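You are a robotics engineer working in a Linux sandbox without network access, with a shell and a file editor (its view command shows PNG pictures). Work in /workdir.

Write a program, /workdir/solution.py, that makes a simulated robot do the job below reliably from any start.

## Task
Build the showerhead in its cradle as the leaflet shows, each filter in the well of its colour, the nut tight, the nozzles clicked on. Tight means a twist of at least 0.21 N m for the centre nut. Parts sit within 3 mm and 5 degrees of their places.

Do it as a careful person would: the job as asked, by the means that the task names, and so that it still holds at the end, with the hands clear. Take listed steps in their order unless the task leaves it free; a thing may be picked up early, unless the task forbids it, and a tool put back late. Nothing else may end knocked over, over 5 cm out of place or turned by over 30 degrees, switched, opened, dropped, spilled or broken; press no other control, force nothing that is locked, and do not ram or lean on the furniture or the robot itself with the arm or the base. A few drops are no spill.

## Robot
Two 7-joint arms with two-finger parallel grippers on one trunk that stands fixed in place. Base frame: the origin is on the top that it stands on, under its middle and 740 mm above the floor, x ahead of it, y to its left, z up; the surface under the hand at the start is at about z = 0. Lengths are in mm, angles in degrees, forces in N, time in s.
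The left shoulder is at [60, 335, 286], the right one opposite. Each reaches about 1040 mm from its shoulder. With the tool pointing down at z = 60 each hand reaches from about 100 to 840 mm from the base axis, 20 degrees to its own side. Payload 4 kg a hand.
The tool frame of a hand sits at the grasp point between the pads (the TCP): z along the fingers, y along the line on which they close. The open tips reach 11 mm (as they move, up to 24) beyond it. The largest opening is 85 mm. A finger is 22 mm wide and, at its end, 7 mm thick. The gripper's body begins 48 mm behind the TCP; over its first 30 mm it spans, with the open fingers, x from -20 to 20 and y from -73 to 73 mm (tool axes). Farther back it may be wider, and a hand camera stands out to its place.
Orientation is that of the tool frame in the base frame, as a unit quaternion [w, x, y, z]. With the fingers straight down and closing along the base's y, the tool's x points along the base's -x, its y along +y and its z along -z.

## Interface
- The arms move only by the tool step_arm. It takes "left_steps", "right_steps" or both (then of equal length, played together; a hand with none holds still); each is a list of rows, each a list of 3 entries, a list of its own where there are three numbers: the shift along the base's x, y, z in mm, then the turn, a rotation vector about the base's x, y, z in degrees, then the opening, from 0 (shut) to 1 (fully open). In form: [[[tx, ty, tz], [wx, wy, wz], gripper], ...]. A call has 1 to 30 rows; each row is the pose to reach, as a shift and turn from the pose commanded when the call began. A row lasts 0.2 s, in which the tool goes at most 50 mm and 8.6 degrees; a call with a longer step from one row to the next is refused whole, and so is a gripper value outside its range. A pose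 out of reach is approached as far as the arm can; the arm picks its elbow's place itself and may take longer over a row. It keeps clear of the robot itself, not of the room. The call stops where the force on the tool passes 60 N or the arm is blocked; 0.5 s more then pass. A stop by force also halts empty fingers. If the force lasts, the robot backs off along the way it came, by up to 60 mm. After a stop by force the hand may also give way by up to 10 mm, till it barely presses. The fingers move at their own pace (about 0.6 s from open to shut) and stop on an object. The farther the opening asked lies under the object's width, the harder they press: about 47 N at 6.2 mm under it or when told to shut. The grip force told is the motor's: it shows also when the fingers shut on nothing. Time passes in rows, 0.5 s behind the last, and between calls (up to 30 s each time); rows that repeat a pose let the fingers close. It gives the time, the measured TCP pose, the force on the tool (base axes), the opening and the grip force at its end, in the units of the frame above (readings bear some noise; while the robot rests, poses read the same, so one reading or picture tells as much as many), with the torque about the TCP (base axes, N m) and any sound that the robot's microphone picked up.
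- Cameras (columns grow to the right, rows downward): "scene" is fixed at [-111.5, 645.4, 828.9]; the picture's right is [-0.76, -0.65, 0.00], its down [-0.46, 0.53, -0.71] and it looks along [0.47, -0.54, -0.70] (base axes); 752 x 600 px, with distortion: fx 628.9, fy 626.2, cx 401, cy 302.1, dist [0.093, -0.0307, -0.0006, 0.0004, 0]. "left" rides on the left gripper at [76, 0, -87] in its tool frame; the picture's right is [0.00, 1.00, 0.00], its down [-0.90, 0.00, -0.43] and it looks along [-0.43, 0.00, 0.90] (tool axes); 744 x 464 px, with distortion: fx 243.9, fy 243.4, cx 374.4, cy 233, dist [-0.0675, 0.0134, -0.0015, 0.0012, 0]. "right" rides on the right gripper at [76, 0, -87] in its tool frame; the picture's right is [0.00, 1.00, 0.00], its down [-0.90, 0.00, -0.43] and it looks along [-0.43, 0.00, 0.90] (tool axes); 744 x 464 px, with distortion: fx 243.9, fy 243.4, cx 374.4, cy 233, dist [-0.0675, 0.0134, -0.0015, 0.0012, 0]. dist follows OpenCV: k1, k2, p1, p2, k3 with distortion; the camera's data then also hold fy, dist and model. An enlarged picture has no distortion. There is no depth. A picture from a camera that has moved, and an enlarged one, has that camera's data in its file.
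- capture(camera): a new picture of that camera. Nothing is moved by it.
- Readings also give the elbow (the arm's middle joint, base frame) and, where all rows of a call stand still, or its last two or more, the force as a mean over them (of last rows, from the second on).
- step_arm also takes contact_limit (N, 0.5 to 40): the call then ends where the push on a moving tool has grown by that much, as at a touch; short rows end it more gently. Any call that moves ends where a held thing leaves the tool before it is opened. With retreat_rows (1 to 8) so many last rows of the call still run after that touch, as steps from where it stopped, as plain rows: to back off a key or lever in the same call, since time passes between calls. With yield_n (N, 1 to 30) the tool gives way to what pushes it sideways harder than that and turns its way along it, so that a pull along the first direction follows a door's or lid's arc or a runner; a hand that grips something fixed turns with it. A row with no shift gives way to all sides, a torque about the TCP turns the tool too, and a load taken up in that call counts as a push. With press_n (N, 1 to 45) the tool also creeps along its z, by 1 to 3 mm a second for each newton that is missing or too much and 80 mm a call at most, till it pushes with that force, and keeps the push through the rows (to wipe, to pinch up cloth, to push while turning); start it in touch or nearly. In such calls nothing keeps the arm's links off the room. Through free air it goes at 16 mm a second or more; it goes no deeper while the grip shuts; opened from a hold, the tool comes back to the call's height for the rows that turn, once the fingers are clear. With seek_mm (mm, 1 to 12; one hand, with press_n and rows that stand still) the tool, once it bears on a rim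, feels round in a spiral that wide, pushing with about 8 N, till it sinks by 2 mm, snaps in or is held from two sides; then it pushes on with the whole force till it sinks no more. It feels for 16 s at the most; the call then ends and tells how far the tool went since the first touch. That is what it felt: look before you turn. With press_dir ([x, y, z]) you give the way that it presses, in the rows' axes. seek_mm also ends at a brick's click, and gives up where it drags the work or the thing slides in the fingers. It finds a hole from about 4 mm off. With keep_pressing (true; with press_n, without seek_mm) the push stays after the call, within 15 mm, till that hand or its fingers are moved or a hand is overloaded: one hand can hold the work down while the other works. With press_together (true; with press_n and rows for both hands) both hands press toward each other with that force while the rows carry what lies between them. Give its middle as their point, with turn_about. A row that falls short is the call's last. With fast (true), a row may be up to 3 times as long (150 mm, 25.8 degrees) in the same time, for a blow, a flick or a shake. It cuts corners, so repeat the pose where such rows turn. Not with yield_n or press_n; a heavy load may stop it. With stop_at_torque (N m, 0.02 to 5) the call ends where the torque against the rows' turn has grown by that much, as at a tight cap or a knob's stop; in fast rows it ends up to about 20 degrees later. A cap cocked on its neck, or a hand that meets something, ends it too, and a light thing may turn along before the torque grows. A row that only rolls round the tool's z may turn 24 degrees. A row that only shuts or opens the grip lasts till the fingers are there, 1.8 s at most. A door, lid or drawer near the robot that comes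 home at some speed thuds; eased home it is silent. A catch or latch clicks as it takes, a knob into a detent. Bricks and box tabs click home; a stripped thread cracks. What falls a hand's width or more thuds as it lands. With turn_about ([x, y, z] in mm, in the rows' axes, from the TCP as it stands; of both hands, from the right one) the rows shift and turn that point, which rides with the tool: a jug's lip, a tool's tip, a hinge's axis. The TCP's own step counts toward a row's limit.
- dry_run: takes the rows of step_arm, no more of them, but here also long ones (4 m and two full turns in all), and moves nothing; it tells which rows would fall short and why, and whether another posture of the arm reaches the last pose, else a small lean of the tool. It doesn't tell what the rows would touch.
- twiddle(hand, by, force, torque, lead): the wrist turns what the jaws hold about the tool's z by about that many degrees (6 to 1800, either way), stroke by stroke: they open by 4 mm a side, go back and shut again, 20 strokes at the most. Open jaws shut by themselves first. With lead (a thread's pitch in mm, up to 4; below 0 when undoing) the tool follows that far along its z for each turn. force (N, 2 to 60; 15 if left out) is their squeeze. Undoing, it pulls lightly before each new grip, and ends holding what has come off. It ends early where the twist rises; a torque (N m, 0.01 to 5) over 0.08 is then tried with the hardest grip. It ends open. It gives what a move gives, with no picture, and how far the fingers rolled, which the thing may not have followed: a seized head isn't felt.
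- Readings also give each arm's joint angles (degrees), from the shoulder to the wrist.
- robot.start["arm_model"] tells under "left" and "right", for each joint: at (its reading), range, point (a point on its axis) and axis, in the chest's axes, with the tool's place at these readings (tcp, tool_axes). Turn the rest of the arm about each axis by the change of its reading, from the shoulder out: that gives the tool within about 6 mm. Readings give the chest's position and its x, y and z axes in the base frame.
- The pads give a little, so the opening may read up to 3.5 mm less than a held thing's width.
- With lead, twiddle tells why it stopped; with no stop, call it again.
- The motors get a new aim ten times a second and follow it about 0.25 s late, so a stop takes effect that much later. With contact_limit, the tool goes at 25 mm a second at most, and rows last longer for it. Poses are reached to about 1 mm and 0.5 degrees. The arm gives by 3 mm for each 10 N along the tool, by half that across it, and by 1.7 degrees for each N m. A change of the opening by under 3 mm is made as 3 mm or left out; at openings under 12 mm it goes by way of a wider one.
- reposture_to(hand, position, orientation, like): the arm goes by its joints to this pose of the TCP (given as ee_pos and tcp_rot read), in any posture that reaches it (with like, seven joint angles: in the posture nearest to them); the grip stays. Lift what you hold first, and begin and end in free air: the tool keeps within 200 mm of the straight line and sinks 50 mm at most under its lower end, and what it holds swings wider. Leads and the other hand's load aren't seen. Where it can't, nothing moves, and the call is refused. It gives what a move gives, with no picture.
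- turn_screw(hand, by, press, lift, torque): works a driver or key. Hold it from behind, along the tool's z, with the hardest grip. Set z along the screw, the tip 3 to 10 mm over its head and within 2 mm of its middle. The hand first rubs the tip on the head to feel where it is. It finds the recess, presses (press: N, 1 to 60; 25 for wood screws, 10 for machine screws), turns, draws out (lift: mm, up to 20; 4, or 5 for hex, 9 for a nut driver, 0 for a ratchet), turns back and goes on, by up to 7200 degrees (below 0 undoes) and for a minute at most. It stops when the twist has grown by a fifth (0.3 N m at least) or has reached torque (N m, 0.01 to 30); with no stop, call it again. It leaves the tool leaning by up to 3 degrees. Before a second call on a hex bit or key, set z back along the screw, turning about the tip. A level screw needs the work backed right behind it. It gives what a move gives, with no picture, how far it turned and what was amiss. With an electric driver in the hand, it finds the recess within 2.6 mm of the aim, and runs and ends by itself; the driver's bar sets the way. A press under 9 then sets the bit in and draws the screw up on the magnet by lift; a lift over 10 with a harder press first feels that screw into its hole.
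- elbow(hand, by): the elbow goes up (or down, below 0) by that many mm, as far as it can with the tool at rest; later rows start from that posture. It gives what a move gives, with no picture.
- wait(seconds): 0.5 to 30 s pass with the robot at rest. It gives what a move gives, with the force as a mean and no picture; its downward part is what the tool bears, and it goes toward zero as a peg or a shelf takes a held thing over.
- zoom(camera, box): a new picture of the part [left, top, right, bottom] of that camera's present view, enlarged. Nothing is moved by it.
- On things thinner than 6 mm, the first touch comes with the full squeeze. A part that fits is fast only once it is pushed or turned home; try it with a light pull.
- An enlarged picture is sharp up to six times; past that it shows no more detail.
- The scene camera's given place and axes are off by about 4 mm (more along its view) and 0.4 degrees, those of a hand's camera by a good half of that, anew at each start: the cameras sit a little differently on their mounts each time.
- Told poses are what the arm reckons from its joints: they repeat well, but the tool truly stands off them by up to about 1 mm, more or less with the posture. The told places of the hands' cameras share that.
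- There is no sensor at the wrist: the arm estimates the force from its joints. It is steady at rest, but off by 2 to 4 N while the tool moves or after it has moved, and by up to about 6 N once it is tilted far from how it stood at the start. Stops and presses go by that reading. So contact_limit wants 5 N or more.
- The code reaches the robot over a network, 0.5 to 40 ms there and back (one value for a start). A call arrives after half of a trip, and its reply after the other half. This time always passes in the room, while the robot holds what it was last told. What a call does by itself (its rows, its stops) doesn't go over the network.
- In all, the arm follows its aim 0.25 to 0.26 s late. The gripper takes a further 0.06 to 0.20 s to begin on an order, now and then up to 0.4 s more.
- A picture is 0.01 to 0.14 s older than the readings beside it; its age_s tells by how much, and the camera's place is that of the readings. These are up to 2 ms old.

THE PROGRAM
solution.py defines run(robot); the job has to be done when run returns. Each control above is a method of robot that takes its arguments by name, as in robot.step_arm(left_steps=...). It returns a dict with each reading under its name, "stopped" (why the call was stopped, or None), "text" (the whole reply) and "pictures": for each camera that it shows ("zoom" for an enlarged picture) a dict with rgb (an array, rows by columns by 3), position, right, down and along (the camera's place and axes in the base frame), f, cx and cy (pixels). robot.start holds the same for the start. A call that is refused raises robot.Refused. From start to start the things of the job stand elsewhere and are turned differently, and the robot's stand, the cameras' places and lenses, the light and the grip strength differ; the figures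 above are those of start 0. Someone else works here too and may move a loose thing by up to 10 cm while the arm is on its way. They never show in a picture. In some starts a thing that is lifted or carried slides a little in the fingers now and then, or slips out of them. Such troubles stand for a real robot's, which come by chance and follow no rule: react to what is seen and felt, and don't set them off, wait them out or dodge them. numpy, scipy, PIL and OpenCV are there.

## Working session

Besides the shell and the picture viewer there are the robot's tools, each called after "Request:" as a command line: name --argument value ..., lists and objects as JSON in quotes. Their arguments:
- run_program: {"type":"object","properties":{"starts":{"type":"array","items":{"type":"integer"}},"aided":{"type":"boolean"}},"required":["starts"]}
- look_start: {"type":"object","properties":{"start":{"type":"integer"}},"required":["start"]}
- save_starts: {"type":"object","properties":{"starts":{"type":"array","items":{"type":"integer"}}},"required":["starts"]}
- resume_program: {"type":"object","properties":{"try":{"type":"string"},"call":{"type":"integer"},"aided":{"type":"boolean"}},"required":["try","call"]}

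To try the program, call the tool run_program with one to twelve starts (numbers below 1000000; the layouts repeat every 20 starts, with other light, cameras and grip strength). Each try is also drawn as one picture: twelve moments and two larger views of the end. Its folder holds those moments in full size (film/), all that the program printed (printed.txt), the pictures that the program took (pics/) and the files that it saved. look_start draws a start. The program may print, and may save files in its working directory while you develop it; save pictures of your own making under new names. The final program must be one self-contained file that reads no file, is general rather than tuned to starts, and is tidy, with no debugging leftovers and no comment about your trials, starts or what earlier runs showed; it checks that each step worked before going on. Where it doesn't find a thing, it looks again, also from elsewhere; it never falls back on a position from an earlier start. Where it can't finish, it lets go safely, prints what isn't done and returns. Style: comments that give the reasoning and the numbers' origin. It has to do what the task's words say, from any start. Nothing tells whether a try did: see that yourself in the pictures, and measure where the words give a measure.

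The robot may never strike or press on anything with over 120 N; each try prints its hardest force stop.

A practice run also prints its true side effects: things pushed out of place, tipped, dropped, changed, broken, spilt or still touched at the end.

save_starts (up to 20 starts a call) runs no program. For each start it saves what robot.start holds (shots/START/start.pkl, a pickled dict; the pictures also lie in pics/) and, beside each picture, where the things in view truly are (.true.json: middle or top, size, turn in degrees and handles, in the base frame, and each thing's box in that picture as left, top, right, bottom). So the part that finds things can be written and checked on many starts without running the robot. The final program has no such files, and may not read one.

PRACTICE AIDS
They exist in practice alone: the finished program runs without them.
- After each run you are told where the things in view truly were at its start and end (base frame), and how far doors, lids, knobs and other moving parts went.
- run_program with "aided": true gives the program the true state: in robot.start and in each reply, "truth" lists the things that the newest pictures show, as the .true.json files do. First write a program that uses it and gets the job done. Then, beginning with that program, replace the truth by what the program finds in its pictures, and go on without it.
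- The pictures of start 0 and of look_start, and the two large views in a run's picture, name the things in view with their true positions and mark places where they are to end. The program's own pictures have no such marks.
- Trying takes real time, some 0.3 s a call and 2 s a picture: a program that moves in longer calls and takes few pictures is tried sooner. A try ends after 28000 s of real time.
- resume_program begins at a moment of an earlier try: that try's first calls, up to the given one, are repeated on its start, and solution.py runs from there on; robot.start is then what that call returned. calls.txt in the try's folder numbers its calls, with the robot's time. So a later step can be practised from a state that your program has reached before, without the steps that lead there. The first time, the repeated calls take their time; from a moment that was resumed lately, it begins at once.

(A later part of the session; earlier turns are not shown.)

Request:
run_program --starts '[283,291,294,320,321,322,325,327,328,330,332,335]'

```text
start 283: the program ran to its end; ended at 2602 s after 644 calls; force stops 0; side effects: none; picture: runs/031_start283/film.png
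truly, at the start (base frame, mm): post seal middle [191.0, 133.0, 12.0], turned -47.0 degrees; cotton filter middle [164.0, 332.0, 12.0], turned 106.0 degrees; carbon filter middle [162.0, 80.0, 12.0], turned 169.0 degrees; citrus filter middle [357.0, 263.0, 12.0], turned -87.0 degrees; mineral filter middle [502.0, 169.0, 12.0], turned 145.0 degrees; diffuser disc middle [414.0, 389.0, 8.0], turned 53.0 degrees; spray plate middle [353.0, -258.0, 18.0], turned -40.0 degrees; nozzle middle [281.0, 109.0, 8.0], turned -154.0 degrees; nozzle middle [197.0, -197.0, 8.0], turned -179.0 degrees; nozzle middle [193.0, -51.0, 8.0], turned -134.0 degrees; nozzle middle [385.0, -112.0, 8.0], turned 20.0 degrees; nozzle middle [405.0, 177.0, 8.0], turned 175.0 degrees; nozzle middle [335.0, 112.0, 8.0], turned 124.0 degrees; centre nut middle [126.0, 217.0, 8.0], turned -131.0 degrees; showerhead body middle [394.0, 0.0, 48.0], turned -90.0 degrees; shower leaflet middle [685.0, 290.0, 133.0], turned -85.0 degrees
truly, at the end (base frame, mm): post seal middle [319.0, -1.0, 30.0], turned -22.0 degrees; cotton filter middle [341.0, -25.0, 31.0], turned 56.0 degrees; carbon filter middle [354.0, -1.0, 35.0], turned -10.0 degrees; citrus filter middle [357.0, 263.0, 12.0], turned -87.0 degrees; mineral filter middle [502.0, 169.0, 12.0], turned 145.0 degrees; diffuser disc middle [414.0, 389.0, 8.0], turned 53.0 degrees; spray plate middle [353.0, -258.0, 18.0], turned -40.0 degrees; nozzle middle [281.0, 109.0, 8.0], turned -154.0 degrees; nozzle middle [197.0, -197.0, 8.0], turned -179.0 degrees; nozzle middle [193.0, -51.0, 8.0], turned -134.0 degrees; nozzle middle [385.0, -112.0, 8.0], turned 20.0 degrees; nozzle middle [405.0, 177.0, 8.0], turned 175.0 degrees; nozzle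 middle [335.0, 112.0, 8.0], turned 124.0 degrees; centre nut middle [126.0, 217.0, 8.0], turned -131.0 degrees; showerhead body middle [394.0, -1.0, 48.0], turned -90.0 degrees
post seal: injected drop; trying again
carbon filter: injected drop; trying again
carbon filter: the carbon filter was not between the fingers; trying again
carbon filter: the carbon filter was not between the fingers; trying again
carbon filter: the carbon filter was not between the fingers; trying again
carbon filter: the carbon filter was not between the fingers; trying again
carbon filter: the carbon filter was not between the fingers; trying again
carbon filter: the carbon filter was not between the fingers; trying again
carbon filter: the carbon filter was not between the fingers; trying again
carbon filter: the carbon filter was not between the fingers; trying again
carbon filter: the carbon filter was not between the fingers; trying again
carbon filter: the carbon filter was not between the fingers; trying again
carbon filter: the carbon filter is no longer where it was; trying again
carbon filter: the carbon filter is no longer where it was; trying again
carbon filter: the carbon filter is no longer where it was; trying again
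DEV ABORT
DEV ABORT

start 291: the program ran to its end; ended at 2166 s after 1149 calls; force stops 0; side effects: none; picture: runs/031_start291/film.png
truly, at the start (base frame, mm): post seal middle [238.0, 161.0, 12.0], turned 156.0 degrees; cotton filter middle [406.0, 225.0, 12.0], turned -58.0 degrees; carbon filter middle [383.0, 172.0, 12.0], turned 121.0 degrees; citrus filter middle [222.0, -178.0, 12.0], turned 163.0 degrees; mineral filter middle [163.0, 50.0, 12.0], turned 20.0 degrees; diffuser disc middle [298.0, 265.0, 8.0], turned 3.0 degrees; spray plate middle [375.0, -249.0, 18.0], turned 67.0 degrees; nozzle middle [244.0, -354.0, 8.0], turned 40.0 degrees; nozzle middle [119.0, -198.0, 8.0], turned -29.0 degrees; nozzle middle [218.0, 16.0, 8.0], turned 140.0 degrees; nozzle middle [187.0, -67.0, 8.0], turned -123.0 degrees; nozzle middle [241.0, -231.0, 8.0], turned 98.0 degrees; nozzle middle [189.0, -249.0, 8.0], turned 66.0 degrees; centre nut middle [397.0, 77.0, 8.0], turned -32.0 degrees; showerhead body middle [394.0, -50.0, 48.0], turned -90.0 degrees; shower leaflet middle [690.0, 219.0, 133.0], turned -99.0 degrees
truly, at the end (base frame, mm): spray plate middle [319.0, -49.0, 55.0], turned 89.0 degrees; nozzle middle [350.0, -32.0, 70.0], turned 65.0 degrees; nozzle middle [287.0, -67.0, 70.0], turned 79.0 degrees; nozzle middle [319.0, -13.0, 70.0], turned -166.0 degrees; nozzle middle [350.0, -68.0, 70.0], turned -163.0 degrees; nozzle middle [288.0, -31.0, 70.0], turned 141.0 degrees; nozzle middle [318.0, -85.0, 70.0], turned -145.0 degrees; centre nut middle [319.0, -49.0, 81.0], turned -37.0 degrees
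post seal: injected drop; trying again
post seal: the post seal is no longer where it was; trying again
cotton filter: injected drop; trying again
cotton filter: the cotton filter was not between the fingers; trying again
mineral filter: injected drop; trying again
mineral filter: no hand can get to a free spot on the table; trying again
nozzle: injected drop; trying again
nozzle: the nozzle is no longer where it was; trying again
nozzle: the nozzle was not between the fingers; trying again
nozzle: the nozzle was not reached (the right arm fell short); trying again
nozzle: the right arm fell short; trying again
nozzle: injected drop; trying again
nozzle: stopped in row 7 (left hand): the held thing left the tool; the commanded pose is now the measured one; trying again
The showerhead is built.

start 294: the program ran to its end; ended at 1089 s after 689 calls; force stops 0; side effects: none; picture: runs/031_start294/film.png
truly, at the start (base frame, mm): post seal middle [145.0, 231.0, 12.0], turned 118.0 degrees; cotton filter middle [330.0, 213.0, 12.0], turned 61.0 degrees; carbon filter middle [397.0, 290.0, 12.0], turned 36.0 degrees; citrus filter middle [203.0, 187.0, 12.0], turned -1.0 degrees; mineral filter middle [240.0, 291.0, 12.0], turned 60.0 degrees; diffuser disc middle [312.0, 401.0, 8.0], turned 51.0 degrees; spray plate middle [286.0, -136.0, 18.0], turned 3.0 degrees; nozzle middle [512.0, -71.0, 8.0], turned 47.0 degrees; nozzle middle [209.0, 74.0, 8.0], turned -48.0 degrees; nozzle middle [119.0, 25.0, 8.0], turned -112.0 degrees; nozzle middle [417.0, -29.0, 8.0], turned -18.0 degrees; nozzle middle [116.0, -134.0, 8.0], turned -13.0 degrees; nozzle middle [443.0, -73.0, 8.0], turned -171.0 degrees; centre nut middle [336.0, 286.0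, 8.0], turned -79.0 degrees; shower leaflet middle [683.0, 363.0, 133.0], turned -81.0 degrees; showerhead body middle [394.0, 100.0, 48.0], turned -90.0 degrees
truly, at the end (base frame, mm): spray plate middle [319.0, 100.0, 56.0], turned 31.0 degrees; nozzle middle [320.0, 64.0, 70.0], turned 104.0 degrees; nozzle middle [350.0, 119.0, 70.0], turned -70.0 degrees; nozzle middle [289.0, 81.0, 70.0], turned 154.0 degrees; nozzle middle [288.0, 117.0, 70.0], turned 60.0 degrees; nozzle middle [351.0, 82.0, 71.0], turned 39.0 degrees; nozzle middle [319.0, 136.0, 71.0], turned -102.0 degrees; centre nut middle [320.0, 99.0, 81.0], turned -97.0 degrees; showerhead body middle [394.0, 100.0, 48.0], turned -90.0 degrees
post seal: injected drop; trying again
post seal: the post seal is no longer where it was; trying again
cotton filter: injected drop; trying again
diffuser disc: injected drop; trying again
centre nut: injected drop; trying again
nozzle: the nozzle is no longer where it was; trying again
nozzle: injected drop; trying again
The showerhead is built.

start 320: the program ran to its end; ended at 1160 s after 770 calls; force stops 0; side effects: none; picture: runs/031_start320/film.png
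truly, at the start (base frame, mm): post seal middle [246.0, 312.0, 12.0], turned -158.0 degrees; cotton filter middle [390.0, -132.0, 12.0], turned -128.0 degrees; carbon filter middle [338.0, 111.0, 12.0], turned -18.0 degrees; citrus filter middle [520.0, 209.0, 12.0], turned -79.0 degrees; mineral filter middle [181.0, -24.0, 12.0], turned 118.0 degrees; diffuser disc middle [381.0, 330.0, 8.0], turned -148.0 degrees; spray plate middle [531.0, -248.0, 18.0], turned -110.0 degrees; nozzle middle [86.0, 73.0, 8.0], turned -61.0 degrees; nozzle middle [198.0, -293.0, 8.0], turned 38.0 degrees; nozzle middle [255.0, -156.0, 8.0], turned 69.0 degrees; nozzle middle [369.0, -237.0, 8.0], turned -164.0 degrees; nozzle middle [256.0, -109.0, 8.0], turned 107.0 degrees; nozzle middle [349.0, -191.0, 8.0], turned 140.0 degrees; centre nut middle [419.0, 153.0, 8.0], turned 113.0 degrees; showerhead body middle [394.0, 0.0, 48.0], turned -90.0 degrees; shower leaflet middle [666.0, 306.0, 133.0], turned -95.0 degrees
truly, at the end (base frame, mm): spray plate middle [319.0, -1.0, 56.0], turned -90.0 degrees; nozzle middle [288.0, 17.0, 70.0], turned 163.0 degrees; nozzle middle [350.0, -19.0, 70.0], turned -102.0 degrees; nozzle middle [350.0, 17.0, 70.0], turned 177.0 degrees; nozzle middle [288.0, -19.0, 70.0], turned -143.0 degrees; nozzle middle [319.0, -37.0, 70.0], turned 138.0 degrees; nozzle middle [319.0, 35.0, 70.0], turned 71.0 degrees; centre nut middle [319.0, -1.0, 81.0], turned 113.0 degrees
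mineral filter: injected drop; trying again
diffuser disc: injected drop; trying again
nozzle: injected drop; trying again
nozzle: injected drop; trying again
nozzle: injected drop; trying again
The showerhead is built.

start 321: the program ran to its end; ended at 843 s after 402 calls; force stops 0; side effects: none; picture: runs/031_start321/film.png
truly, at the start (base frame, mm): post seal middle [312.0, 310.0, 12.0], turned -6.0 degrees; cotton filter middle [145.0, 159.0, 12.0], turned -29.0 degrees; carbon filter middle [301.0, 238.0, 12.0], turned 152.0 degrees; citrus filter middle [192.0, 247.0, 12.0], turned -36.0 degrees; mineral filter middle [312.0, 155.0, 12.0], turned 78.0 degrees; diffuser disc middle [283.0, 454.0, 8.0], turned 101.0 degrees; spray plate middle [390.0, -246.0, 18.0], turned 88.0 degrees; nozzle middle [134.0, 24.0, 8.0], turned 34.0 degrees; nozzle middle [349.0, -133.0, 8.0], turned 131.0 degrees; nozzle middle [204.0, -156.0, 8.0], turned 148.0 degrees; nozzle middle [199.0, -84.0, 8.0], turned -153.0 degrees; nozzle middle [262.0, -150.0, 8.0], turned -176.0 degrees; nozzle middle [351.0, -339.0, 8.0], turned -83.0 degrees; centre nut middle [198.0, 41.0, 8.0], turned 81.0 degrees; showerhead body middle [394.0, 0.0, 48.0], turned -90.0 degrees; shower leaflet middle [537.0, 356.0, 133.0], turned -93.0 degrees
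truly, at the end (base frame, mm): spray plate middle [320.0, 1.0, 56.0], turned 87.0 degrees; nozzle middle [134.0, 24.0, 8.0], turned 34.0 degrees; nozzle middle [350.0, -260.0, 8.0], turned 143.0 degrees; nozzle middle [204.0, -156.0, 8.0], turned 148.0 degrees; nozzle middle [352.0, 17.0, 70.0], turned -60.0 degrees; nozzle middle [262.0, -150.0, 8.0], turned -176.0 degrees; nozzle middle [351.0, -339.0, 8.0], turned -83.0 degrees; centre nut middle [320.0, 1.0, 81.0], turned 59.0 degrees; shower leaflet middle [537.0, 356.0, 133.0], turned -93.0 degrees
citrus filter: injected drop; trying again
nozzle: injected drop; trying again
nozzle: a finger met something beside the nozzle; trying again
nozzle: no hand can get to a free spot on the table; trying again
Stopped, because the nozzle cannot be set down. Not fitted: nozzle, nozzle, nozzle, nozzle, nozzle.

start 322: the program ran to its end; ended at 915 s after 595 calls; force stops 0; side effects: none; picture: runs/031_start322/film.png
truly, at the start (base frame, mm): post seal middle [254.0, -186.0, 12.0], turned 142.0 degrees; cotton filter middle [340.0, 370.0, 12.0], turned -20.0 degrees; carbon filter middle [233.0, 349.0, 12.0], turned -30.0 degrees; citrus filter middle [243.0, 186.0, 12.0], turned 62.0 degrees; mineral filter middle [194.0, 133.0, 12.0], turned -44.0 degrees; diffuser disc middle [380.0, 494.0, 8.0], turned -46.0 degrees; spray plate middle [345.0, -315.0, 18.0], turned 180.0 degrees; nozzle middle [370.0, -119.0, 8.0], turned -67.0 degrees; nozzle middle [272.0, -93.0, 8.0], turned 101.0 degrees; nozzle middle [172.0, -173.0, 8.0], turned -27.0 degrees; nozzle middle [205.0, 24.0, 8.0], turned 93.0 degrees; nozzle middle [538.0, -169.0, 8.0], turned 138.0 degrees; nozzle middle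 [221.0, -77.0, 8.0], turned 78.0 degrees; centre nut middle [481.0, -59.0, 8.0], turned -40.0 degrees; showerhead body middle [394.0, 50.0, 48.0], turned -90.0 degrees; hose clips box middle [760.0, -480.0, 35.0], turned -86.0 degrees
truly, at the end (base frame, mm): spray plate middle [321.0, 50.0, 55.0], turned -150.0 degrees; nozzle middle [290.0, 32.0, 70.0], turned -50.0 degrees; nozzle middle [321.0, 86.0, 70.0], turned 154.0 degrees; nozzle middle [321.0, 14.0, 71.0], turned 61.0 degrees; nozzle middle [352.0, 68.0, 70.0], turned 86.0 degrees; nozzle middle [352.0, 32.0, 70.0], turned -97.0 degrees; nozzle middle [290.0, 68.0, 70.0], turned -19.0 degrees; centre nut middle [320.0, 50.0, 81.0], turned 24.0 degrees; shower leaflet middle [634.0, 398.0, 133.0], turned -88.0 degrees
centre nut: injected drop; trying again
nozzle: the nozzle is no longer where it was; trying again
nozzle: injected drop; trying again
The showerhead is built.

start 325: the program ran to its end; ended at 2626 s after 1123 calls; force stops 0; side effects: none; picture: runs/031_start325/film.png
truly, at the start (base frame, mm): post seal middle [237.0, 296.0, 12.0], turned -100.0 degrees; cotton filter middle [285.0, 224.0, 12.0], turned -118.0 degrees; carbon filter middle [88.0, 191.0, 12.0], turned -34.0 degrees; citrus filter middle [117.0, 113.0, 12.0], turned -164.0 degrees; mineral filter middle [141.0, 336.0, 12.0], turned 141.0 degrees; diffuser disc middle [387.0, 362.0, 8.0], turned -65.0 degrees; spray plate middle [304.0, -80.0, 18.0], turned 118.0 degrees; nozzle middle [334.0, -245.0, 8.0], turned -23.0 degrees; nozzle middle [199.0, -59.0, 8.0], turned 53.0 degrees; nozzle middle [439.0, 15.0, 8.0], turned -7.0 degrees; nozzle middle [117.0, 4.0, 8.0], turned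 112.0 degrees; nozzle middle [188.0, 2.0, 8.0], turned 16.0 degrees; nozzle middle [355.0, 223.0, 8.0], turned -25.0 degrees; centre nut middle [407.0, 266.0, 8.0], turned 169.0 degrees; showerhead body middle [344.0, 100.0, 48.0], turned -90.0 degrees; shower leaflet middle [613.0, 401.0, 133.0], turned -100.0 degrees
truly, at the end (base frame, mm): spray plate middle [271.0, 99.0, 56.0], turned 91.0 degrees; nozzle middle [334.0, -245.0, 8.0], turned -23.0 degrees; nozzle middle [199.0, -59.0, 8.0], turned 53.0 degrees; nozzle middle [439.0, 15.0, 8.0], turned -7.0 degrees; nozzle middle [117.0, 4.0, 8.0], turned 112.0 degrees; nozzle middle [188.0, 2.0, 8.0], turned 16.0 degrees; nozzle middle [355.0, 223.0, 8.0], turned -25.0 degrees; centre nut middle [286.0, 118.0, 76.0], turned 143.0 degrees; showerhead body middle [345.0, 100.0, 48.0], turned -90.0 degrees
centre nut: injected drop; trying again
centre nut: the centre nut is no longer where it was; trying again
centre nut: the centre nut is no longer where it was; trying again
centre nut: the centre nut is no longer where it was; trying again
centre nut: the centre nut was not between the fingers; trying again
centre nut: the centre nut lies otherwise than it seemed; trying again
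centre nut: the centre nut is no longer where it was; trying again
centre nut: the centre nut lies otherwise than it seemed; trying again
centre nut: the centre nut is no longer where it was; trying again
centre nut: the centre nut was not between the fingers; trying again
DEV ABORT
DEV ABORT

start 327: the program ran to its end; ended at 1288 s after 745 calls; force stops 0; side effects: none; picture: runs/031_start327/film.png
truly, at the start (base frame, mm): post seal middle [340.0, 368.0, 12.0], turned -75.0 degrees; cotton filter middle [399.0, 517.0, 12.0], turned -107.0 degrees; carbon filter middle [330.0, 265.0, 12.0], turned -124.0 degrees; citrus filter middle [423.0, 441.0, 12.0], turned 22.0 degrees; mineral filter middle [435.0, 346.0, 12.0], turned 124.0 degrees; diffuser disc middle [473.0, 238.0, 8.0], turned 149.0 degrees; spray plate middle [29.0, 174.0, 18.0], turned 160.0 degrees; nozzle middle [240.0, 307.0, 8.0], turned 34.0 degrees; nozzle middle [82.0, -63.0, 8.0], turned -128.0 degrees; nozzle middle [266.0, 279.0, 8.0], turned 125.0 degrees; nozzle middle [197.0, -113.0, 8.0], turned 40.0 degrees; nozzle middle [129.0, -202.0, 8.0], turned 167.0 degrees; nozzle middle [171.0, 193.0, 8.0], turned -127.0 degrees; centre nut middle [218.0, -47.0, 8.0], turned 83.0 degrees; showerhead body middle [350.0, 75.0, 48.0], turned -135.0 degrees; shower leaflet middle [725.0, 184.0, 133.0], turned -140.0 degrees
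truly, at the end (base frame, mm): spray plate middle [299.0, 128.0, 55.0], turned 105.0 degrees; nozzle middle [324.0, 153.0, 70.0], turned 80.0 degrees; nozzle middle [273.0, 102.0, 70.0], turned -47.0 degrees; nozzle middle [264.0, 137.0, 70.0], turned -13.0 degrees; nozzle middle [333.0, 118.0, 70.0], turned 109.0 degrees; nozzle middle [308.0, 93.0, 70.0], turned 80.0 degrees; nozzle middle [289.0, 162.0, 70.0], turned 96.0 degrees; centre nut middle [298.0, 127.0, 81.0], turned 63.0 degrees; hose clips box middle [233.0, -559.0, 35.0], turned -131.0 degrees; showerhead body middle [351.0, 74.0, 48.0], turned -135.0 degrees
cotton filter: the cotton filter is no longer where it was; trying again
cotton filter: injected drop; trying again
nozzle: injected drop; trying again
nozzle: stopped in row 4 (right hand): the arm was blocked (upper arm on something outside); the commanded pose is now the measured one; trying again
nozzle: injected drop; trying again
The showerhead is built.

start 328: the program ran to its end; ended at 1179 s after 1208 calls; force stops 0; side effects: spray jet5 is still touched; picture: runs/031_start328/film.png
truly, at the start (base frame, mm): post seal middle [356.0, -17.0, 12.0], turned 24.0 degrees; cotton filter middle [436.0, 323.0, 12.0], turned -164.0 degrees; carbon filter middle [168.0, 369.0, 12.0], turned 16.0 degrees; citrus filter middle [462.0, -37.0, 12.0], turned -151.0 degrees; mineral filter middle [354.0, 274.0, 12.0], turned 151.0 degrees; diffuser disc middle [416.0, 456.0, 8.0], turned -90.0 degrees; spray plate middle [426.0, -185.0, 18.0], turned 169.0 degrees; nozzle middle [103.0, -81.0, 8.0], turned -175.0 degrees; nozzle middle [75.0, -179.0, 8.0], turned 92.0 degrees; nozzle middle [543.0, -47.0, 8.0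], turned -39.0 degrees; nozzle middle [289.0, -36.0, 8.0], turned -40.0 degrees; nozzle middle [304.0, -91.0, 8.0], turned 0.0 degrees; nozzle middle [300.0, 226.0, 8.0], turned 117.0 degrees; centre nut middle [248.0, 345.0, 8.0], turned -161.0 degrees; showerhead body middle [394.0, 100.0, 48.0], turned -90.0 degrees; shower leaflet middle [618.0, 416.0, 133.0], turned -78.0 degrees
truly, at the end (base frame, mm): spray plate middle [320.0, 100.0, 55.0], turned 150.0 degrees; nozzle middle [103.0, -81.0, 8.0], turned -175.0 degrees; nozzle middle [75.0, -179.0, 8.0], turned 92.0 degrees; nozzle middle [543.0, -47.0, 8.0], turned -39.0 degrees; nozzle middle [289.0, -36.0, 8.0], turned -40.0 degrees; nozzle middle [304.0, -91.0, 8.0], turned 0.0 degrees; nozzle middle [236.0, -67.0, 23.0], turned 30.0 degrees; centre nut middle [320.0, 101.0, 81.0], turned 143.0 degrees; showerhead body middle [395.0, 100.0, 48.0], turned -91.0 degrees; shower leaflet middle [618.0, 416.0, 133.0], turned -78.0 degrees
citrus filter: injected drop; trying again
mineral filter: injected drop; trying again
nozzle: injected drop; trying again
nozzle: the right arm fell short; trying again
Stopped, because the nozzle cannot be set down. Not fitted: nozzle, nozzle, nozzle, nozzle, nozzle, nozzle.

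start 330: the program ran to its end; ended at 871 s after 562 calls; force stops 0; side effects: none; picture: runs/031_start330/film.png
truly, at the start (base frame, mm): post seal middle [430.0, -62.0, 12.0], turned 32.0 degrees; cotton filter middle [275.0, 292.0, 12.0], turned -64.0 degrees; carbon filter middle [147.0, 305.0, 12.0], turned -134.0 degrees; citrus filter middle [166.0, 51.0, 12.0], turned -150.0 degrees; mineral filter middle [357.0, 248.0, 12.0], turned 111.0 degrees; diffuser disc middle [303.0, 454.0, 8.0], turned -93.0 degrees; spray plate middle [373.0, -252.0, 18.0], turned -35.0 degrees; nozzle middle [219.0, 247.0, 8.0], turned -73.0 degrees; nozzle middle [474.0, -2.0, 8.0], turned -122.0 degrees; nozzle middle [284.0, -65.0, 8.0], turned -37.0 degrees; nozzle middle [190.0, -196.0, 8.0], turned 60.0 degrees; nozzle middle [290.0, 14.0, 8.0], turned 6.0 degrees; centre nut middle [224.0, 126.0, 8.0], turned 141.0 degrees; showerhead body middle [394.0, 100.0, 48.0], turned -90.0 degrees; shower leaflet middle [569.0, 440.0, 133.0], turned -93.0 degrees
truly, at the end (base frame, mm): post seal middle [321.0, 100.0, 30.0], turned 33.0 degrees; cotton filter middle [344.0, 77.0, 30.0], turned -125.0 degrees; carbon filter middle [343.0, 122.0, 30.0], turned -71.0 degrees; citrus filter middle [298.0, 122.0, 30.0], turned -78.0 degrees; mineral filter middle [298.0, 77.0, 30.0], turned -7.0 degrees; diffuser disc middle [321.0, 99.0, 50.0], turned 166.0 degrees; spray plate middle [321.0, 100.0, 55.0], turned 31.0 degrees; nozzle middle [290.0, 81.0, 70.0], turned -100.0 degrees; nozzle middle [352.0, 82.0, 70.0], turned 56.0 degrees; nozzle middle [320.0, 136.0, 70.0], turned -97.0 degrees; nozzle middle [289.0, 117.0, 70.0], turned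 -3.0 degrees; nozzle middle [322.0, 64.0, 71.0], turned 21.0 degrees; nozzle middle [351.0, 118.0, 70.0], turned -49.0 degrees; centre nut middle [321.0, 100.0, 81.0], turned 130.0 degrees; shower leaflet middle [569.0, 440.0, 133.0], turned -93.0 degrees; showerhead body middle [395.0, 100.0, 48.0], turned -90.0 degrees
mineral filter: injected drop; trying again
nozzle: injected drop; trying again
The showerhead is built.

start 332: the program ran to its end; ended at 857 s after 495 calls; force stops 0; side effects: none; picture: runs/031_start332/film.png
truly, at the start (base frame, mm): post seal middle [311.0, 311.0, 12.0], turned 18.0 degrees; cotton filter middle [485.0, 225.0, 12.0], turned -108.0 degrees; carbon filter middle [191.0, -61.0, 12.0], turned 46.0 degrees; citrus filter middle [87.0, 99.0, 12.0], turned -62.0 degrees; mineral filter middle [479.0, 99.0, 12.0], turned 76.0 degrees; diffuser disc middle [344.0, 120.0, 8.0], turned -86.0 degrees; spray plate middle [383.0, -276.0, 18.0], turned -172.0 degrees; nozzle middle [549.0, -261.0, 8.0], turned -65.0 degrees; nozzle middle [357.0, 29.0, 8.0], turned -107.0 degrees; nozzle middle [293.0, -231.0, 8.0], turned -88.0 degrees; nozzle middle [412.0, -493.0, 8.0], turned -94.0 degrees; nozzle middle [177.0, -396.0, 8.0], turned 42.0 degrees; nozzle middle [499.0, 14.0, 8.0], turned 102.0 degrees; centre nut middle [233.0, 23.0, 8.0], turned -126.0 degrees; showerhead body middle [394.0, -100.0, 48.0], turned -90.0 degrees; shower leaflet middle [682.0, 188.0, 133.0], turned -102.0 degrees
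truly, at the end (base frame, mm): post seal middle [320.0, -100.0, 30.0], turned -39.0 degrees; cotton filter middle [342.0, -122.0, 30.0], turned -80.0 degrees; carbon filter middle [342.0, -77.0, 30.0], turned -30.0 degrees; citrus filter middle [297.0, -77.0, 30.0], turned -138.0 degrees; mineral filter middle [296.0, -122.0, 30.0], turned 10.0 degrees; diffuser disc middle [319.0, -100.0, 50.0], turned -44.0 degrees; spray plate middle [320.0, -100.0, 55.0], turned -91.0 degrees; nozzle middle [289.0, -81.0, 70.0], turned -111.0 degrees; nozzle middle [351.0, -82.0, 70.0], turned -129.0 degrees; nozzle middle [319.0, -136.0, 70.0], turned 18.0 degrees; nozzle middle [350.0, -118.0, 70.0], turned -121.0 degrees; nozzle middle [288.0, -117.0, 71.0], turned 92.0 degrees; nozzle middle [320.0, -64.0, 70.0], turned 92.0 degrees; centre nut middle [320.0, -100.0, 81.0], turned 167.0 degrees; showerhead body middle [394.0, -100.0, 48.0], turned -90.0 degrees
centre nut: injected drop; trying again
nozzle: injected drop; trying again
The showerhead is built.

start 335: the program ran to its end; ended at 1624 s after 658 calls; force stops 0; side effects: none; picture: runs/031_start335/film.png
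truly, at the start (base frame, mm): post seal middle [272.0, 387.0, 12.0], turned 57.0 degrees; cotton filter middle [465.0, 405.0, 12.0], turned 12.0 degrees; carbon filter middle [471.0, 308.0, 12.0], turned 124.0 degrees; citrus filter middle [408.0, 463.0, 12.0], turned 44.0 degrees; mineral filter middle [412.0, 561.0, 12.0], turned 78.0 degrees; diffuser disc middle [643.0, 382.0, 8.0], turned -158.0 degrees; spray plate middle [245.0, -118.0, 18.0], turned 18.0 degrees; nozzle middle [402.0, -29.0, 8.0], turned 94.0 degrees; nozzle middle [496.0, 213.0, 8.0], turned 11.0 degrees; nozzle middle [188.0, 205.0, 8.0], turned 139.0 degrees; nozzle middle [388.0, 36.0, 8.0], turned -25.0 degrees; nozzle middle [219.0, 131.0, 8.0], turned -76.0 degrees; nozzle middle [531.0, 243.0, 8.0], turned 14.0 degrees; centre nut middle [309.0, 344.0, 8.0], turned -101.0 degrees; showerhead body middle [420.0, 145.0, 48.0], turned -135.0 degrees
truly, at the end (base frame, mm): post seal middle [368.0, 198.0, 30.0], turned 23.0 degrees; cotton filter middle [367.0, 166.0, 30.0], turned 159.0 degrees; carbon filter middle [399.0, 198.0, 30.0], turned 139.0 degrees; citrus filter middle [367.0, 229.0, 30.0], turned -49.0 degrees; mineral filter middle [335.0, 198.0, 30.0], turned 98.0 degrees; diffuser disc middle [366.0, 197.0, 50.0], turned -38.0 degrees; spray plate middle [367.0, 198.0, 55.0], turned -14.0 degrees; nozzle middle [377.0, 163.0, 70.0], turned 173.0 degrees; nozzle middle [392.0, 224.0, 70.0], turned 37.0 degrees; nozzle middle [402.0, 189.0, 70.0], turned -149.0 degrees; nozzle middle [342.0, 172.0, 70.0], turned -47.0 degrees; nozzle middle [332.0, 206.0, 70.0], turned 8.0 degrees; nozzle middle [357.0, 232.0, 70.0], turned -105.0 degrees; centre nut middle [367.0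, 198.0, 81.0], turned -137.0 degrees; hose clips box middle [304.0, -488.0, 35.0], turned -131.0 degrees; showerhead body middle [420.0, 145.0, 48.0], turned -135.0 degrees
cotton filter: injected drop; trying again
cotton filter: stopped in row 6 (left hand): the held thing left the tool; the commanded pose is now the measured one; trying again
citrus filter: injected drop; trying again
mineral filter: injected drop; trying again
diffuser disc: injected drop; trying again
The showerhead is built.
```

```bash
cd /workdir/dev && cat f.sh tr.sh; tail -45 ../runs/031_start321/log.txt | cut -c1-200
```

```text
#!/bin/sh
# f.sh run from to : filtered log
awk -v a=$2 -v b=$3 '$1>=a&&$1<=b' /workdir/runs/$1/log.txt | grep -vE "colour|setback in|recover|search|look_over|elbow|identify.*q 0.[0-5]${4:+|$4}" | sed -E 's/^([0-9]+) [0-9]+s +/\1 /; s/fit s[0-9]+ //; s/ +\([0-9.]+s\)//; s/  +/ /g; s/stopped in row.*changed/C/; s/; trying again//' | cut -c1-${W:-125}
#!/bin/sh
# tr.sh run from to: the calls, shortened
sed -n "$2,$3p" /workdir/runs/$1/trace.txt | sed -E "s/\[[-0-9., ]{34,}\]//; s/'head pan[^']*',? ?//; s/step_arm \{'(.)[a-z]*_steps': /\1/; s/; the commanded pose.*//; s/the force on the tool changed by as much as was asked/contact/; s/\[-?0.[01], -?0.[01], -?0.[01]\]/0/g; s/ \[\]$//" | cut -c1-${W:-220}
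365 779s   chose the showerhead left cost 0.3 pinch 0 tilt 0 head -45 open 85 [291.  28. 165.] failed 0 (0.1s)
366 779s  fit s0366 measure_carrier PLATE [320.1   1.4  37.2] tilt 0.1 yaw 27.3 q 0.68  (0.5s)
367 779s  fit s0367 look_closely NOZZLE [385.1 -38.8  26. ] tilt 179.6 yaw 154.9 q 0.73  (0.4s)
367 779s  fit s0367 look_closely NOZZLE [385.1 -38.7  13.3] tilt 0.5 yaw 169.4 q 0.60  (0.2s)
367 779s   colour teal r-g -0.56 b-g -0.05 g 91 look_closely
367 779s take nozzle
374 803s   elbow right [238.9, -259.0, 659.9] [23.5, 26.8, 27.5, 140.4, -85.6, 48.3, 156.5]
375 805s   chose it right cost 151.7 pinch 81 tilt 45 head 94 open 27 [386. -50.  39.] failed 0 (0.1s)
376 805s  fit s0376 look_closely NOZZLE [385.4 -39.8  26.1] tilt 179.5 yaw 140.5 q 0.75  (0.5s)
376 805s  fit s0376 look_closely NOZZLE [385.  -36.5   3.1] tilt 1.0 yaw 178.3 q 0.50  (0.2s)
376 805s   colour teal r-g -0.50 b-g -0.05 g 97 look_closely
378 808s touch 10  [386.9, -51.4, 40.2] 27.2
380 811s insert nozzle
380 811s set_down
380 811s   setback in begin_best no hand can get to a free spot on the table
380 811s   setback in set_down no hand can get to a free spot on the table
380 811s PRINT nozzle: no hand can get to a free spot on the table; trying again
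380 811s recover
382 812s  fit s0382 measure_grip NOZZLE [387.7 -69.5  54.4] tilt 175.4 yaw 168.2 q 0.55 grip [-2.4 -0.  18.4] swing -140.3 (0.3s)
382 812s  fit s0382 measure_grip NOZZLE [387.9 -69.8  61.8] tilt 176.1 yaw 168.8 q 0.49 grip [ 2.5  0.  12.8] swing -139.7 (0.6s)
382 812s set_down
382 812s   setback in begin_best no hand can get to a free spot on the table
382 812s   setback in set_down no hand can get to a free spot on the table
382 812s set_down
382 812s   setback in begin_best no hand can get to a free spot on the table
382 812s   setback in set_down no hand can get to a free spot on the table
386 820s set_down
386 820s   setback in begin_best no hand can get to a free spot on the table
386 820s   setback in set_down no hand can get to a free spot on the table
386 820s set_down
386 820s   setback in begin_best no hand can get to a free spot on the table
386 820s   setback in set_down no hand can get to a free spot on the table
386 820s set_down
386 820s   setback in begin_best no hand can get to a free spot on the table
386 820s   setback in set_down no hand can get to a free spot on the table
386 820s PRINT Stopped, because the nozzle cannot be set down. Not fitted: nozzle, nozzle, nozzle, nozzle, nozzle.
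386 820s recover
387 820s  fit s0387 measure_grip NOZZLE [ 349.2 -384.6  111.6] tilt 140.2 yaw 81.8 q 0.56 grip [-2.5 -0.  18.5] swing -140.2 (0.2s)
387 820s  fit s0387 measure_grip NOZZLE [ 351.6 -384.7  115. ] tilt 155.3 yaw 61.4 q 0.58 grip [-0.   0.  15.1] swing -155.3 (0.4s)
387 820s set_down
389 825s   elbow right [176.1, -311.0, 690.1] [12.4, 15.8, 28.1, 129.0, -12.0, 37.6, 24.3]
393 831s   chose a free spot on the table right cost 2.7 pinch 0 tilt 24 head 120 open 0 [ 353. -265.   29.] failed 0 (0.1s)
394 831s  fit s0394 measure_grip NOZZLE [ 349.9 -259.3   29.6] tilt 179.5 yaw 176.9 q 0.60 grip [ 1.5  0.  12.6] swing -155.0 (0.3s)
394 831s  fit s0394 measure_grip NOZZLE [ 350.  -259.5   27.7] tilt 170.8 yaw -162.8 q 0.50 grip [ 0.5 -0.  14.2] swing -145.9 (0.6s)
395 834s touch 7 stopped in row 6 (right hand): the force on the tool changed [353.3, -265.8, 30.7] 18.2
```

```bash
cd /workdir/dev && tail -50 ../runs/031_start328/log.txt | cut -c1-200
```

```text
348 615s   colour teal r-g -0.49 b-g -0.16 g 69 <genexpr>
348 615s  fit s0348 identify NOZZLE [142.7 135.9   9.9] tilt 90.0 yaw -153.9 q 0.94  (0.7s)
348 615s   colour teal r-g -0.42 b-g -0.14 g 71 identify
348 615s take nozzle
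357 631s   elbow right [-15.0, -359.0, 699.1] [17.4, -10.7, -20.1, 122.4, -3.7, 67.8, -35.8]
361 643s   elbow right [143.0, -197.1, 676.9] [-128.4, -21.4, -159.3, 139.1, -88.8, 57.3, 153.9]
363 646s   elbow right [230.1, -128.0, 614.0] [-134.0, -38.6, -164.2, 137.1, -94.5, 64.3, 172.9]
364 648s   chose it right cost 44.6 pinch 30 tilt 54 head 116 open 38 [154. 112.  24.] failed 0 (1.0s)
365 648s  fit s0365 look_closely NOZZLE [140.8 136.   10. ] tilt 89.9 yaw -153.6 q 0.91  (0.3s)
365 648s  fit s0365 look_closely NOZZLE [146.8 123.9   9.8] tilt 90.4 yaw 15.2 q 0.44  (0.4s)
365 648s   colour teal r-g -0.40 b-g -0.09 g 53 look_closely
367 651s touch 10  [153.2, 111.8, 23.5] 37.6
369 653s insert nozzle
369 653s set_down
371 655s   elbow right [155.0, 48.0, 445.0] [-106.5, -67.2, -134.9, 133.1, -110.2, 97.0, 174.8]
373 659s   elbow right [112.0, -81.1, 622.1] [-105.8, -36.7, -157.2, 144.1, -132.1, 46.5, 163.6]
376 666s   setback in begin_best the right arm fell short
376 666s   setback in set_down the right arm fell short
376 666s PRINT nozzle: the right arm fell short; trying again
376 666s recover
378 667s  fit s0378 measure_grip NOZZLE [185.2  20.6  44.7] tilt 43.0 yaw 62.9 q 0.70 grip [ 4.5  0.1 29.8] swing -35.2 (0.3s)
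378 667s set_down
429 684s   elbow right [44.0, -73.0, 618.9] [-90.4, -37.3, -161.3, 109.7, -163.7, -60.1, -143.5]
430 686s   chose a free spot on the table right cost 46.3 pinch 0 tilt 35 head 120 open 0 [223. -68.  27.] failed 5 (7.3s)
431 686s  fit s0431 measure_grip NOZZLE [230.3 -80.2  12.3] tilt 0.6 yaw -82.7 q 0.75 grip [ 4.4  0.1 30. ] swing -34.7 (0.2s)
431 686s   setback in set_down step_arm was refused: the rows must be a list of 1 to 30 entries
431 686s set_down
431 686s   setback in begin_best no hand can get to a free spot on the table
431 686s   setback in set_down no hand can get to a free spot on the table
431 686s set_down
431 686s   setback in begin_best no hand can get to a free spot on the table
431 686s   setback in set_down no hand can get to a free spot on the table
431 686s set_down
431 686s   setback in begin_best no hand can get to a free spot on the table
431 686s   setback in set_down no hand can get to a free spot on the table
431 686s PRINT Stopped, because the nozzle cannot be set down. Not fitted: nozzle, nozzle, nozzle, nozzle, nozzle, nozzle.
431 686s recover
433 719s  fit s0433 measure_grip NOZZLE [235.8 -67.   15.7] tilt 0.8 yaw -23.9 q 0.69 grip [ 4.4  0.  29.9] swing -34.3 (0.3s)
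433 719s set_down
613 719s   setback in begin_best no hand can get to a free spot on the table
613 719s   setback in set_down no hand can get to a free spot on the table
613 719s set_down
793 719s   setback in begin_best no hand can get to a free spot on the table
793 719s   setback in set_down no hand can get to a free spot on the table
811 719s set_down
991 719s   setback in begin_best no hand can get to a free spot on the table
991 719s   setback in set_down no hand can get to a free spot on the table
991 719s set_down
1171 719s   setback in begin_best no hand can get to a free spot on the table
1171 719s   setback in set_down no hand can get to a free spot on the table
```

```bash
cd /workdir/dev && grep -n "INJECT" ../runs/031_start283/log.txt ../runs/031_start325/log.txt; cat see.py; ./f.sh 031_start283 0 700 | awk '/INJECT carbon/{p=1} p' | head -60
```

```text
../runs/031_start283/log.txt:346:57 86s INJECT post seal row 4 of 8 [256.  67.  76.]
../runs/031_start283/log.txt:450:181 251s INJECT carbon filter row 6 of 11 [343.  23. 106.]
../runs/031_start325/log.txt:1240:261 336s INJECT centre nut row 6 of 8 [293. 128.  96.]
# see.py run cols width shot...   (a shot may be run:shot)
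exec(open('/workdir/dev/lib.py').read())
C={}; ims=[]
for n in sys.argv[4:]:
    run=sys.argv[1]
    if ':' in n: a,n=n.split(':'); run=run.split('start')[0]+'start'+a
    if run not in C: C[run]=load(run)
    shots,fits=C[run]
    n='s%04d'%int(n); f=max((f for f in fits if f[0]==n),key=lambda f:f[-1])
    ims.append(draw(mkshot(shots[n]),[(globals()[f[2]],Pose(f[3],f[4]))],'%s %s %s %s %.2f'%(run[-3:],n,f[1],f[2],f[5])))
sheet(ims,int(sys.argv[2]),int(sys.argv[3]))
181 INJECT carbon filter row 6 of 11 [343. 23. 106.]
182 HEARD thud
183 PRINT carbon filter: injected drop
187 chose a place to look from right cost 0.1 pinch 0 tilt 0 head 45 open 85 [314. -4. 190.] failed 0
189 identify FILTER [ 405. -235.6 13.7] tilt 89.9 yaw -81.9 q 0.64
190 identify FILTER [338.5 18.6 41.2] tilt 93.9 yaw -67.4 q 0.61
192 look_closely NOZZLE [ 384.8 -111.8 0.2] tilt 0.0 yaw 19.9 q 0.95
192 look_closely NOZZLE [ 384.8 -112.3 13.1] tilt 180.0 yaw -7.2 q 0.58
193 look_closely NOZZLE [334.9 112. 0.5] tilt 0.0 yaw 4.3 q 0.96
193 look_closely NOZZLE [334.9 112. 14.1] tilt 179.9 yaw -1.4 q 0.57
194 look_closely NOZZLE [280.8 109.2 -0.6] tilt 0.0 yaw -33.6 q 0.96
194 look_closely NOZZLE [281.1 108.9 14.2] tilt 179.9 yaw -38.0 q 0.59
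195 look_closely NOZZLE [193.1 -51.3 0.1] tilt 0.0 yaw -14.6 q 0.94
195 look_closely NOZZLE [193.2 -51.2 13.7] tilt 179.9 yaw 9.9 q 0.59
196 look_closely NOZZLE [ 197. -196. 1.] tilt 0.1 yaw 0.6 q 0.96
196 look_closely NOZZLE [ 197.2 -195.7 14.8] tilt 179.9 yaw 7.1 q 0.63
197 look_closely NUT [126.5 217. -0.3] tilt 0.1 yaw -12.6 q 0.90
197 look_closely NUT [127. 216.6 14.4] tilt 179.9 yaw 8.7 q 0.61
202 identify FILTER [359.9 -6.4 44. ] tilt 149.7 yaw -28.4 q 0.86
202 take carbon filter
204 chose it right cost 126.0 pinch 81 tilt 0 head 47 open 49 [361. 3. 64.] failed 0
205 look_closely FILTER [353.5 4.1 23.5] tilt 30.3 yaw -28.5 q 0.87
207 touch 10 [360.8, 2.9, 64.4] 49.9
209 PRINT carbon filter: the carbon filter was not between the fingers
212 chose a place to look from right cost 0.1 pinch 0 tilt 0 head 45 open 85 [328. -29. 190.] failed 0
216 look_closely NOZZLE [ 384.6 -112. 0.2] tilt 0.0 yaw 19.9 q 0.95
216 look_closely NOZZLE [ 384.6 -111.5 14.7] tilt 180.0 yaw -14.0 q 0.57
217 look_closely NOZZLE [334.7 112. 0.1] tilt 0.0 yaw 4.3 q 0.96
217 look_closely NOZZLE [334.7 112. 13.6] tilt 179.9 yaw -9.7 q 0.54
218 look_closely NOZZLE [280.9 108.9 -0. ] tilt 0.0 yaw -33.7 q 0.96
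218 look_closely NOZZLE [281. 108.8 14. ] tilt 179.9 yaw -13.2 q 0.58
219 look_closely NOZZLE [193.2 -51.2 0.3] tilt 0.0 yaw -14.5 q 0.94
219 look_closely NOZZLE [192.8 -51.4 13.2] tilt 179.9 yaw -2.8 q 0.61
220 look_closely NOZZLE [ 196.8 -196.4 0.5] tilt 0.1 yaw 0.6 q 0.96
220 look_closely NOZZLE [ 196.8 -196.4 13.9] tilt 179.9 yaw -43.4 q 0.62
228 identify FILTER [341.5 -22.4 18.9] tilt 5.1 yaw 7.1 q 0.68
231 identify FILTER [486. -10.8 38.3] tilt 98.1 yaw -65.9 q 0.71
233 identify FILTER [229.7 40.4 10.5] tilt 115.2 yaw -154.7 q 0.63
234 identify FILTER [359.9 -6.3 43.5] tilt 143.6 yaw -72.8 q 0.85
234 take carbon filter
238 chose it left cost 131.1 pinch 81 tilt 0 head 26 open 50 [361. 2. 65.] failed 0
239 look_closely FILTER [350.7 4.9 24.8] tilt 36.3 yaw -72.4 q 0.85
241 touch 10 [360.7, 3.0, 65.5] 50.4
243 PRINT carbon filter: the carbon filter was not between the fingers
246 chose a place to look from left cost 0.8 pinch 0 tilt 0 head 0 open 85 [315. -0. 190.] failed 0
250 look_closely NOZZLE [404.1 177.3 0.6] tilt 0.1 yaw -5.0 q 0.89
250 look_closely NOZZLE [404.1 177. 14.6] tilt 179.9 yaw -7.8 q 0.54
251 look_closely NOZZLE [ 385.2 -111.3 0.4] tilt 0.1 yaw 20.1 q 0.95
251 look_closely NOZZLE [ 385.2 -111. 14.7] tilt 179.9 yaw 31.8 q 0.57
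252 look_closely NOZZLE [334.1 112.3 0.8] tilt 0.0 yaw 4.4 q 0.94
252 look_closely NOZZLE [334.1 112.4 14.4] tilt 179.9 yaw 34.3 q 0.59
253 look_closely NOZZLE [280.5 108.9 0.9] tilt 0.0 yaw -33.4 q 0.92
253 look_closely NOZZLE [280.2 109.2 13.8] tilt 179.9 yaw 12.9 q 0.59
254 look_closely FILTER [355.5 262. 0.8] tilt 0.1 yaw -177.0 q 0.89
255 look_closely PLATE [ 354.1 -256.9 0.8] tilt 0.0 yaw 20.2 q 0.71
256 look_closely NOZZLE [193.6 -51.5 0.7] tilt 0.0 yaw -14.2 q 0.92
256 look_closely NOZZLE [192.3 -51.8 12.5] tilt 179.9 yaw -14.9 q 0.62
257 look_closely NOZZLE [ 197.3 -197.1 0.5] tilt 0.1 yaw 0.9 q 0.95
257 look_closely NOZZLE [ 197.8 -196.6 14.6] tilt 179.9 yaw 26.9 q 0.60
269 identify FILTER [262.4 42.2 24.8] tilt 117.4 yaw 163.7 q 0.81
```

```bash
cd /workdir/dev && ./f.sh 031_start325 0 1200 "look_closely NOZZLE|place to look" | awk '/INJECT centre/{p=1} p' | head -70
```

```text
261 INJECT centre nut row 6 of 8 [293. 128. 96.]
263 PRINT centre nut: injected drop
278 identify NUT [211.5 58.1 22.1] tilt 103.6 yaw -179.7 q 0.63
279 identify NUT [245.1 162.2 42.2] tilt 112.7 yaw 72.7 q 0.68
281 identify NUT [281.4 154. 62. ] tilt 112.8 yaw 91.6 q 0.70
282 identify NUT [379.7 97.2 112.3] tilt 101.2 yaw 55.5 q 0.64
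283 identify NUT [357.5 96.9 113.3] tilt 101.1 yaw 87.2 q 0.68
284 identify NUT [363.5 98.4 105.9] tilt 101.1 yaw 93.4 q 0.68
285 identify NUT [227.3 170.3 22.4] tilt 112.7 yaw 91.4 q 0.64
286 identify NUT [204.7 59.5 37.6] tilt 106.2 yaw -179.7 q 0.74
310 identify NUT [200.2 44.2 -1.5] tilt 89.8 yaw 88.7 q 0.60
349 identify NUT [562.3 -6.7 15.3] tilt 90.0 yaw -5.4 q 0.67
356 identify NUT [572.3 205.5 13.5] tilt 89.9 yaw 170.0 q 0.72
356 take centre nut
360 chose it left cost 42.4 pinch 33 tilt 44 head -10 open 46 [548. 210. 31.] failed 0
361 look_closely NUT [570.6 206.6 9.5] tilt 89.0 yaw 171.4 q 0.08
361 look_closely NUT [549.9 210.4 9.4] tilt 91.4 yaw 171.9 q 0.08
361 PRINT centre nut: the centre nut is no longer where it was
376 identify NUT [504.5 157.6 69.1] tilt 114.9 yaw -179.8 q 0.68
377 identify NUT [505.5 108.8 71.2] tilt 114.9 yaw -179.6 q 0.61
378 identify NUT [464.3 126.4 60.5] tilt 69.3 yaw -109.7 q 0.61
381 identify NUT [433.9 129.1 113.5] tilt 110.7 yaw -109.7 q 0.60
393 identify NUT [192. 142.5 -11.5] tilt 72.9 yaw -65.3 q 0.73
421 identify NUT [608.1 190.3 14.1] tilt 90.1 yaw -6.5 q 0.71
421 take centre nut
427 chose it left cost 39.9 pinch 33 tilt 45 head -6 open 46 [583. 193. 31.] failed 0
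428 look_closely NUT [602.9 195.4 16.4] tilt 90.4 yaw -28.5 q 0.11
428 look_closely NUT [587.4 197.6 21. ] tilt 92.6 yaw 179.7 q 0.10
428 PRINT centre nut: the centre nut is no longer where it was
434 REPOSTURE left [30.8, 4.1, -29.8, 125.2, 2.8, 51.1, -2.2] None
442 identify NUT [481.8 60.1 20.8] tilt 118.4 yaw -179.8 q 0.65
443 identify NUT [521.9 141.5 88.5] tilt 121.4 yaw -179.9 q 0.66
446 identify NUT [461. 45.9 36. ] tilt 123.0 yaw -163.9 q 0.71
457 identify NUT [599.1 185.5 3.9] tilt 85.7 yaw 57.1 q 0.61
461 identify NUT [489.8 149.8 43. ] tilt 106.5 yaw 180.0 q 0.70
461 take centre nut
464 chose it left cost 61.9 pinch 60 tilt 14 head 0 open 46 [502. 150. 59.] failed 0
465 look_closely NUT [493.2 152.1 38.5] tilt 107.6 yaw 179.3 q 0.25
465 look_closely NUT [503.4 151.8 31.1] tilt 72.1 yaw 179.2 q 0.25
465 PRINT centre nut: the centre nut is no longer where it was
476 identify NUT [469.7 109.2 114.2] tilt 104.5 yaw -62.6 q 0.64
478 identify NUT [407. 107.2 108.1] tilt 104.5 yaw -89.4 q 0.62
479 identify NUT [405.5 106.9 106.7] tilt 104.6 yaw -89.5 q 0.62
561 identify NUT [506.8 99.6 79.1] tilt 112.5 yaw -179.9 q 0.68
562 identify NUT [508.3 163.3 83.4] tilt 112.5 yaw -179.8 q 0.62
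563 identify NUT [196.5 144.5 -4.6] tilt 75.0 yaw -86.4 q 0.80
577 identify NUT [238.7 159.6 44.7] tilt 105.2 yaw -88.9 q 0.69
587 identify NUT [500.7 39.5 69.2] tilt 111.2 yaw -179.7 q 0.69
588 identify NUT [500.7 99.5 69.6] tilt 111.3 yaw -159.8 q 0.71
588 take centre nut
590 chose it left cost 60.8 pinch 60 tilt 0 head 0 open 46 [508. 100. 86.] failed 0
591 look_closely NUT [502. 108.8 57.3] tilt 112.2 yaw -160.7 q 0.53
591 look_closely NUT [520.6 102.5 59.1] tilt 67.9 yaw -160.2 q 0.42
593 touch 10 [510.0, 109.1, 73.5] 45.9
595 PRINT centre nut: the centre nut was not between the fingers
606 identify NUT [475.4 142.8 29.2] tilt 102.1 yaw -179.8 q 0.60
608 identify NUT [474.3 95.3 116.7] tilt 95.7 yaw -38.2 q 0.63
609 identify NUT [307.3 137.5 4.9] tilt 72.8 yaw -95.3 q 0.68
610 identify NUT [405.7 93.3 101.1] tilt 95.6 yaw -89.6 q 0.60
611 identify NUT [422.8 94.6 112.2] tilt 95.7 yaw -140.9 q 0.65
612 identify NUT [278.3 25.1 9.7] tilt 105.1 yaw -90.7 q 0.64
613 identify NUT [298. 165.7 29.9] tilt 102.5 yaw 122.3 q 0.64
664 identify NUT [577.1 513.6 14.2] tilt 90.1 yaw -5.7 q 0.66
697 identify NUT [503.4 50.5 71.5] tilt 111.0 yaw 156.9 q 0.69
700 identify NUT [294.3 164.4 3.5] tilt 110.2 yaw 69.1 q 0.62
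701 identify NUT [307.5 30.9 32. ] tilt 89.0 yaw 8.5 q 0.64
715 identify NUT [507.6 151.7 81.8] tilt 112.6 yaw 161.2 q 0.74
715 take centre nut
717 chose it left cost 60.4 pinch 60 tilt 0 head 0 open 46 [515. 152. 98.] failed 0
718 look_closely NUT [516.7 144.7 86.7] tilt 113.0 yaw 161.7 q 0.47
```

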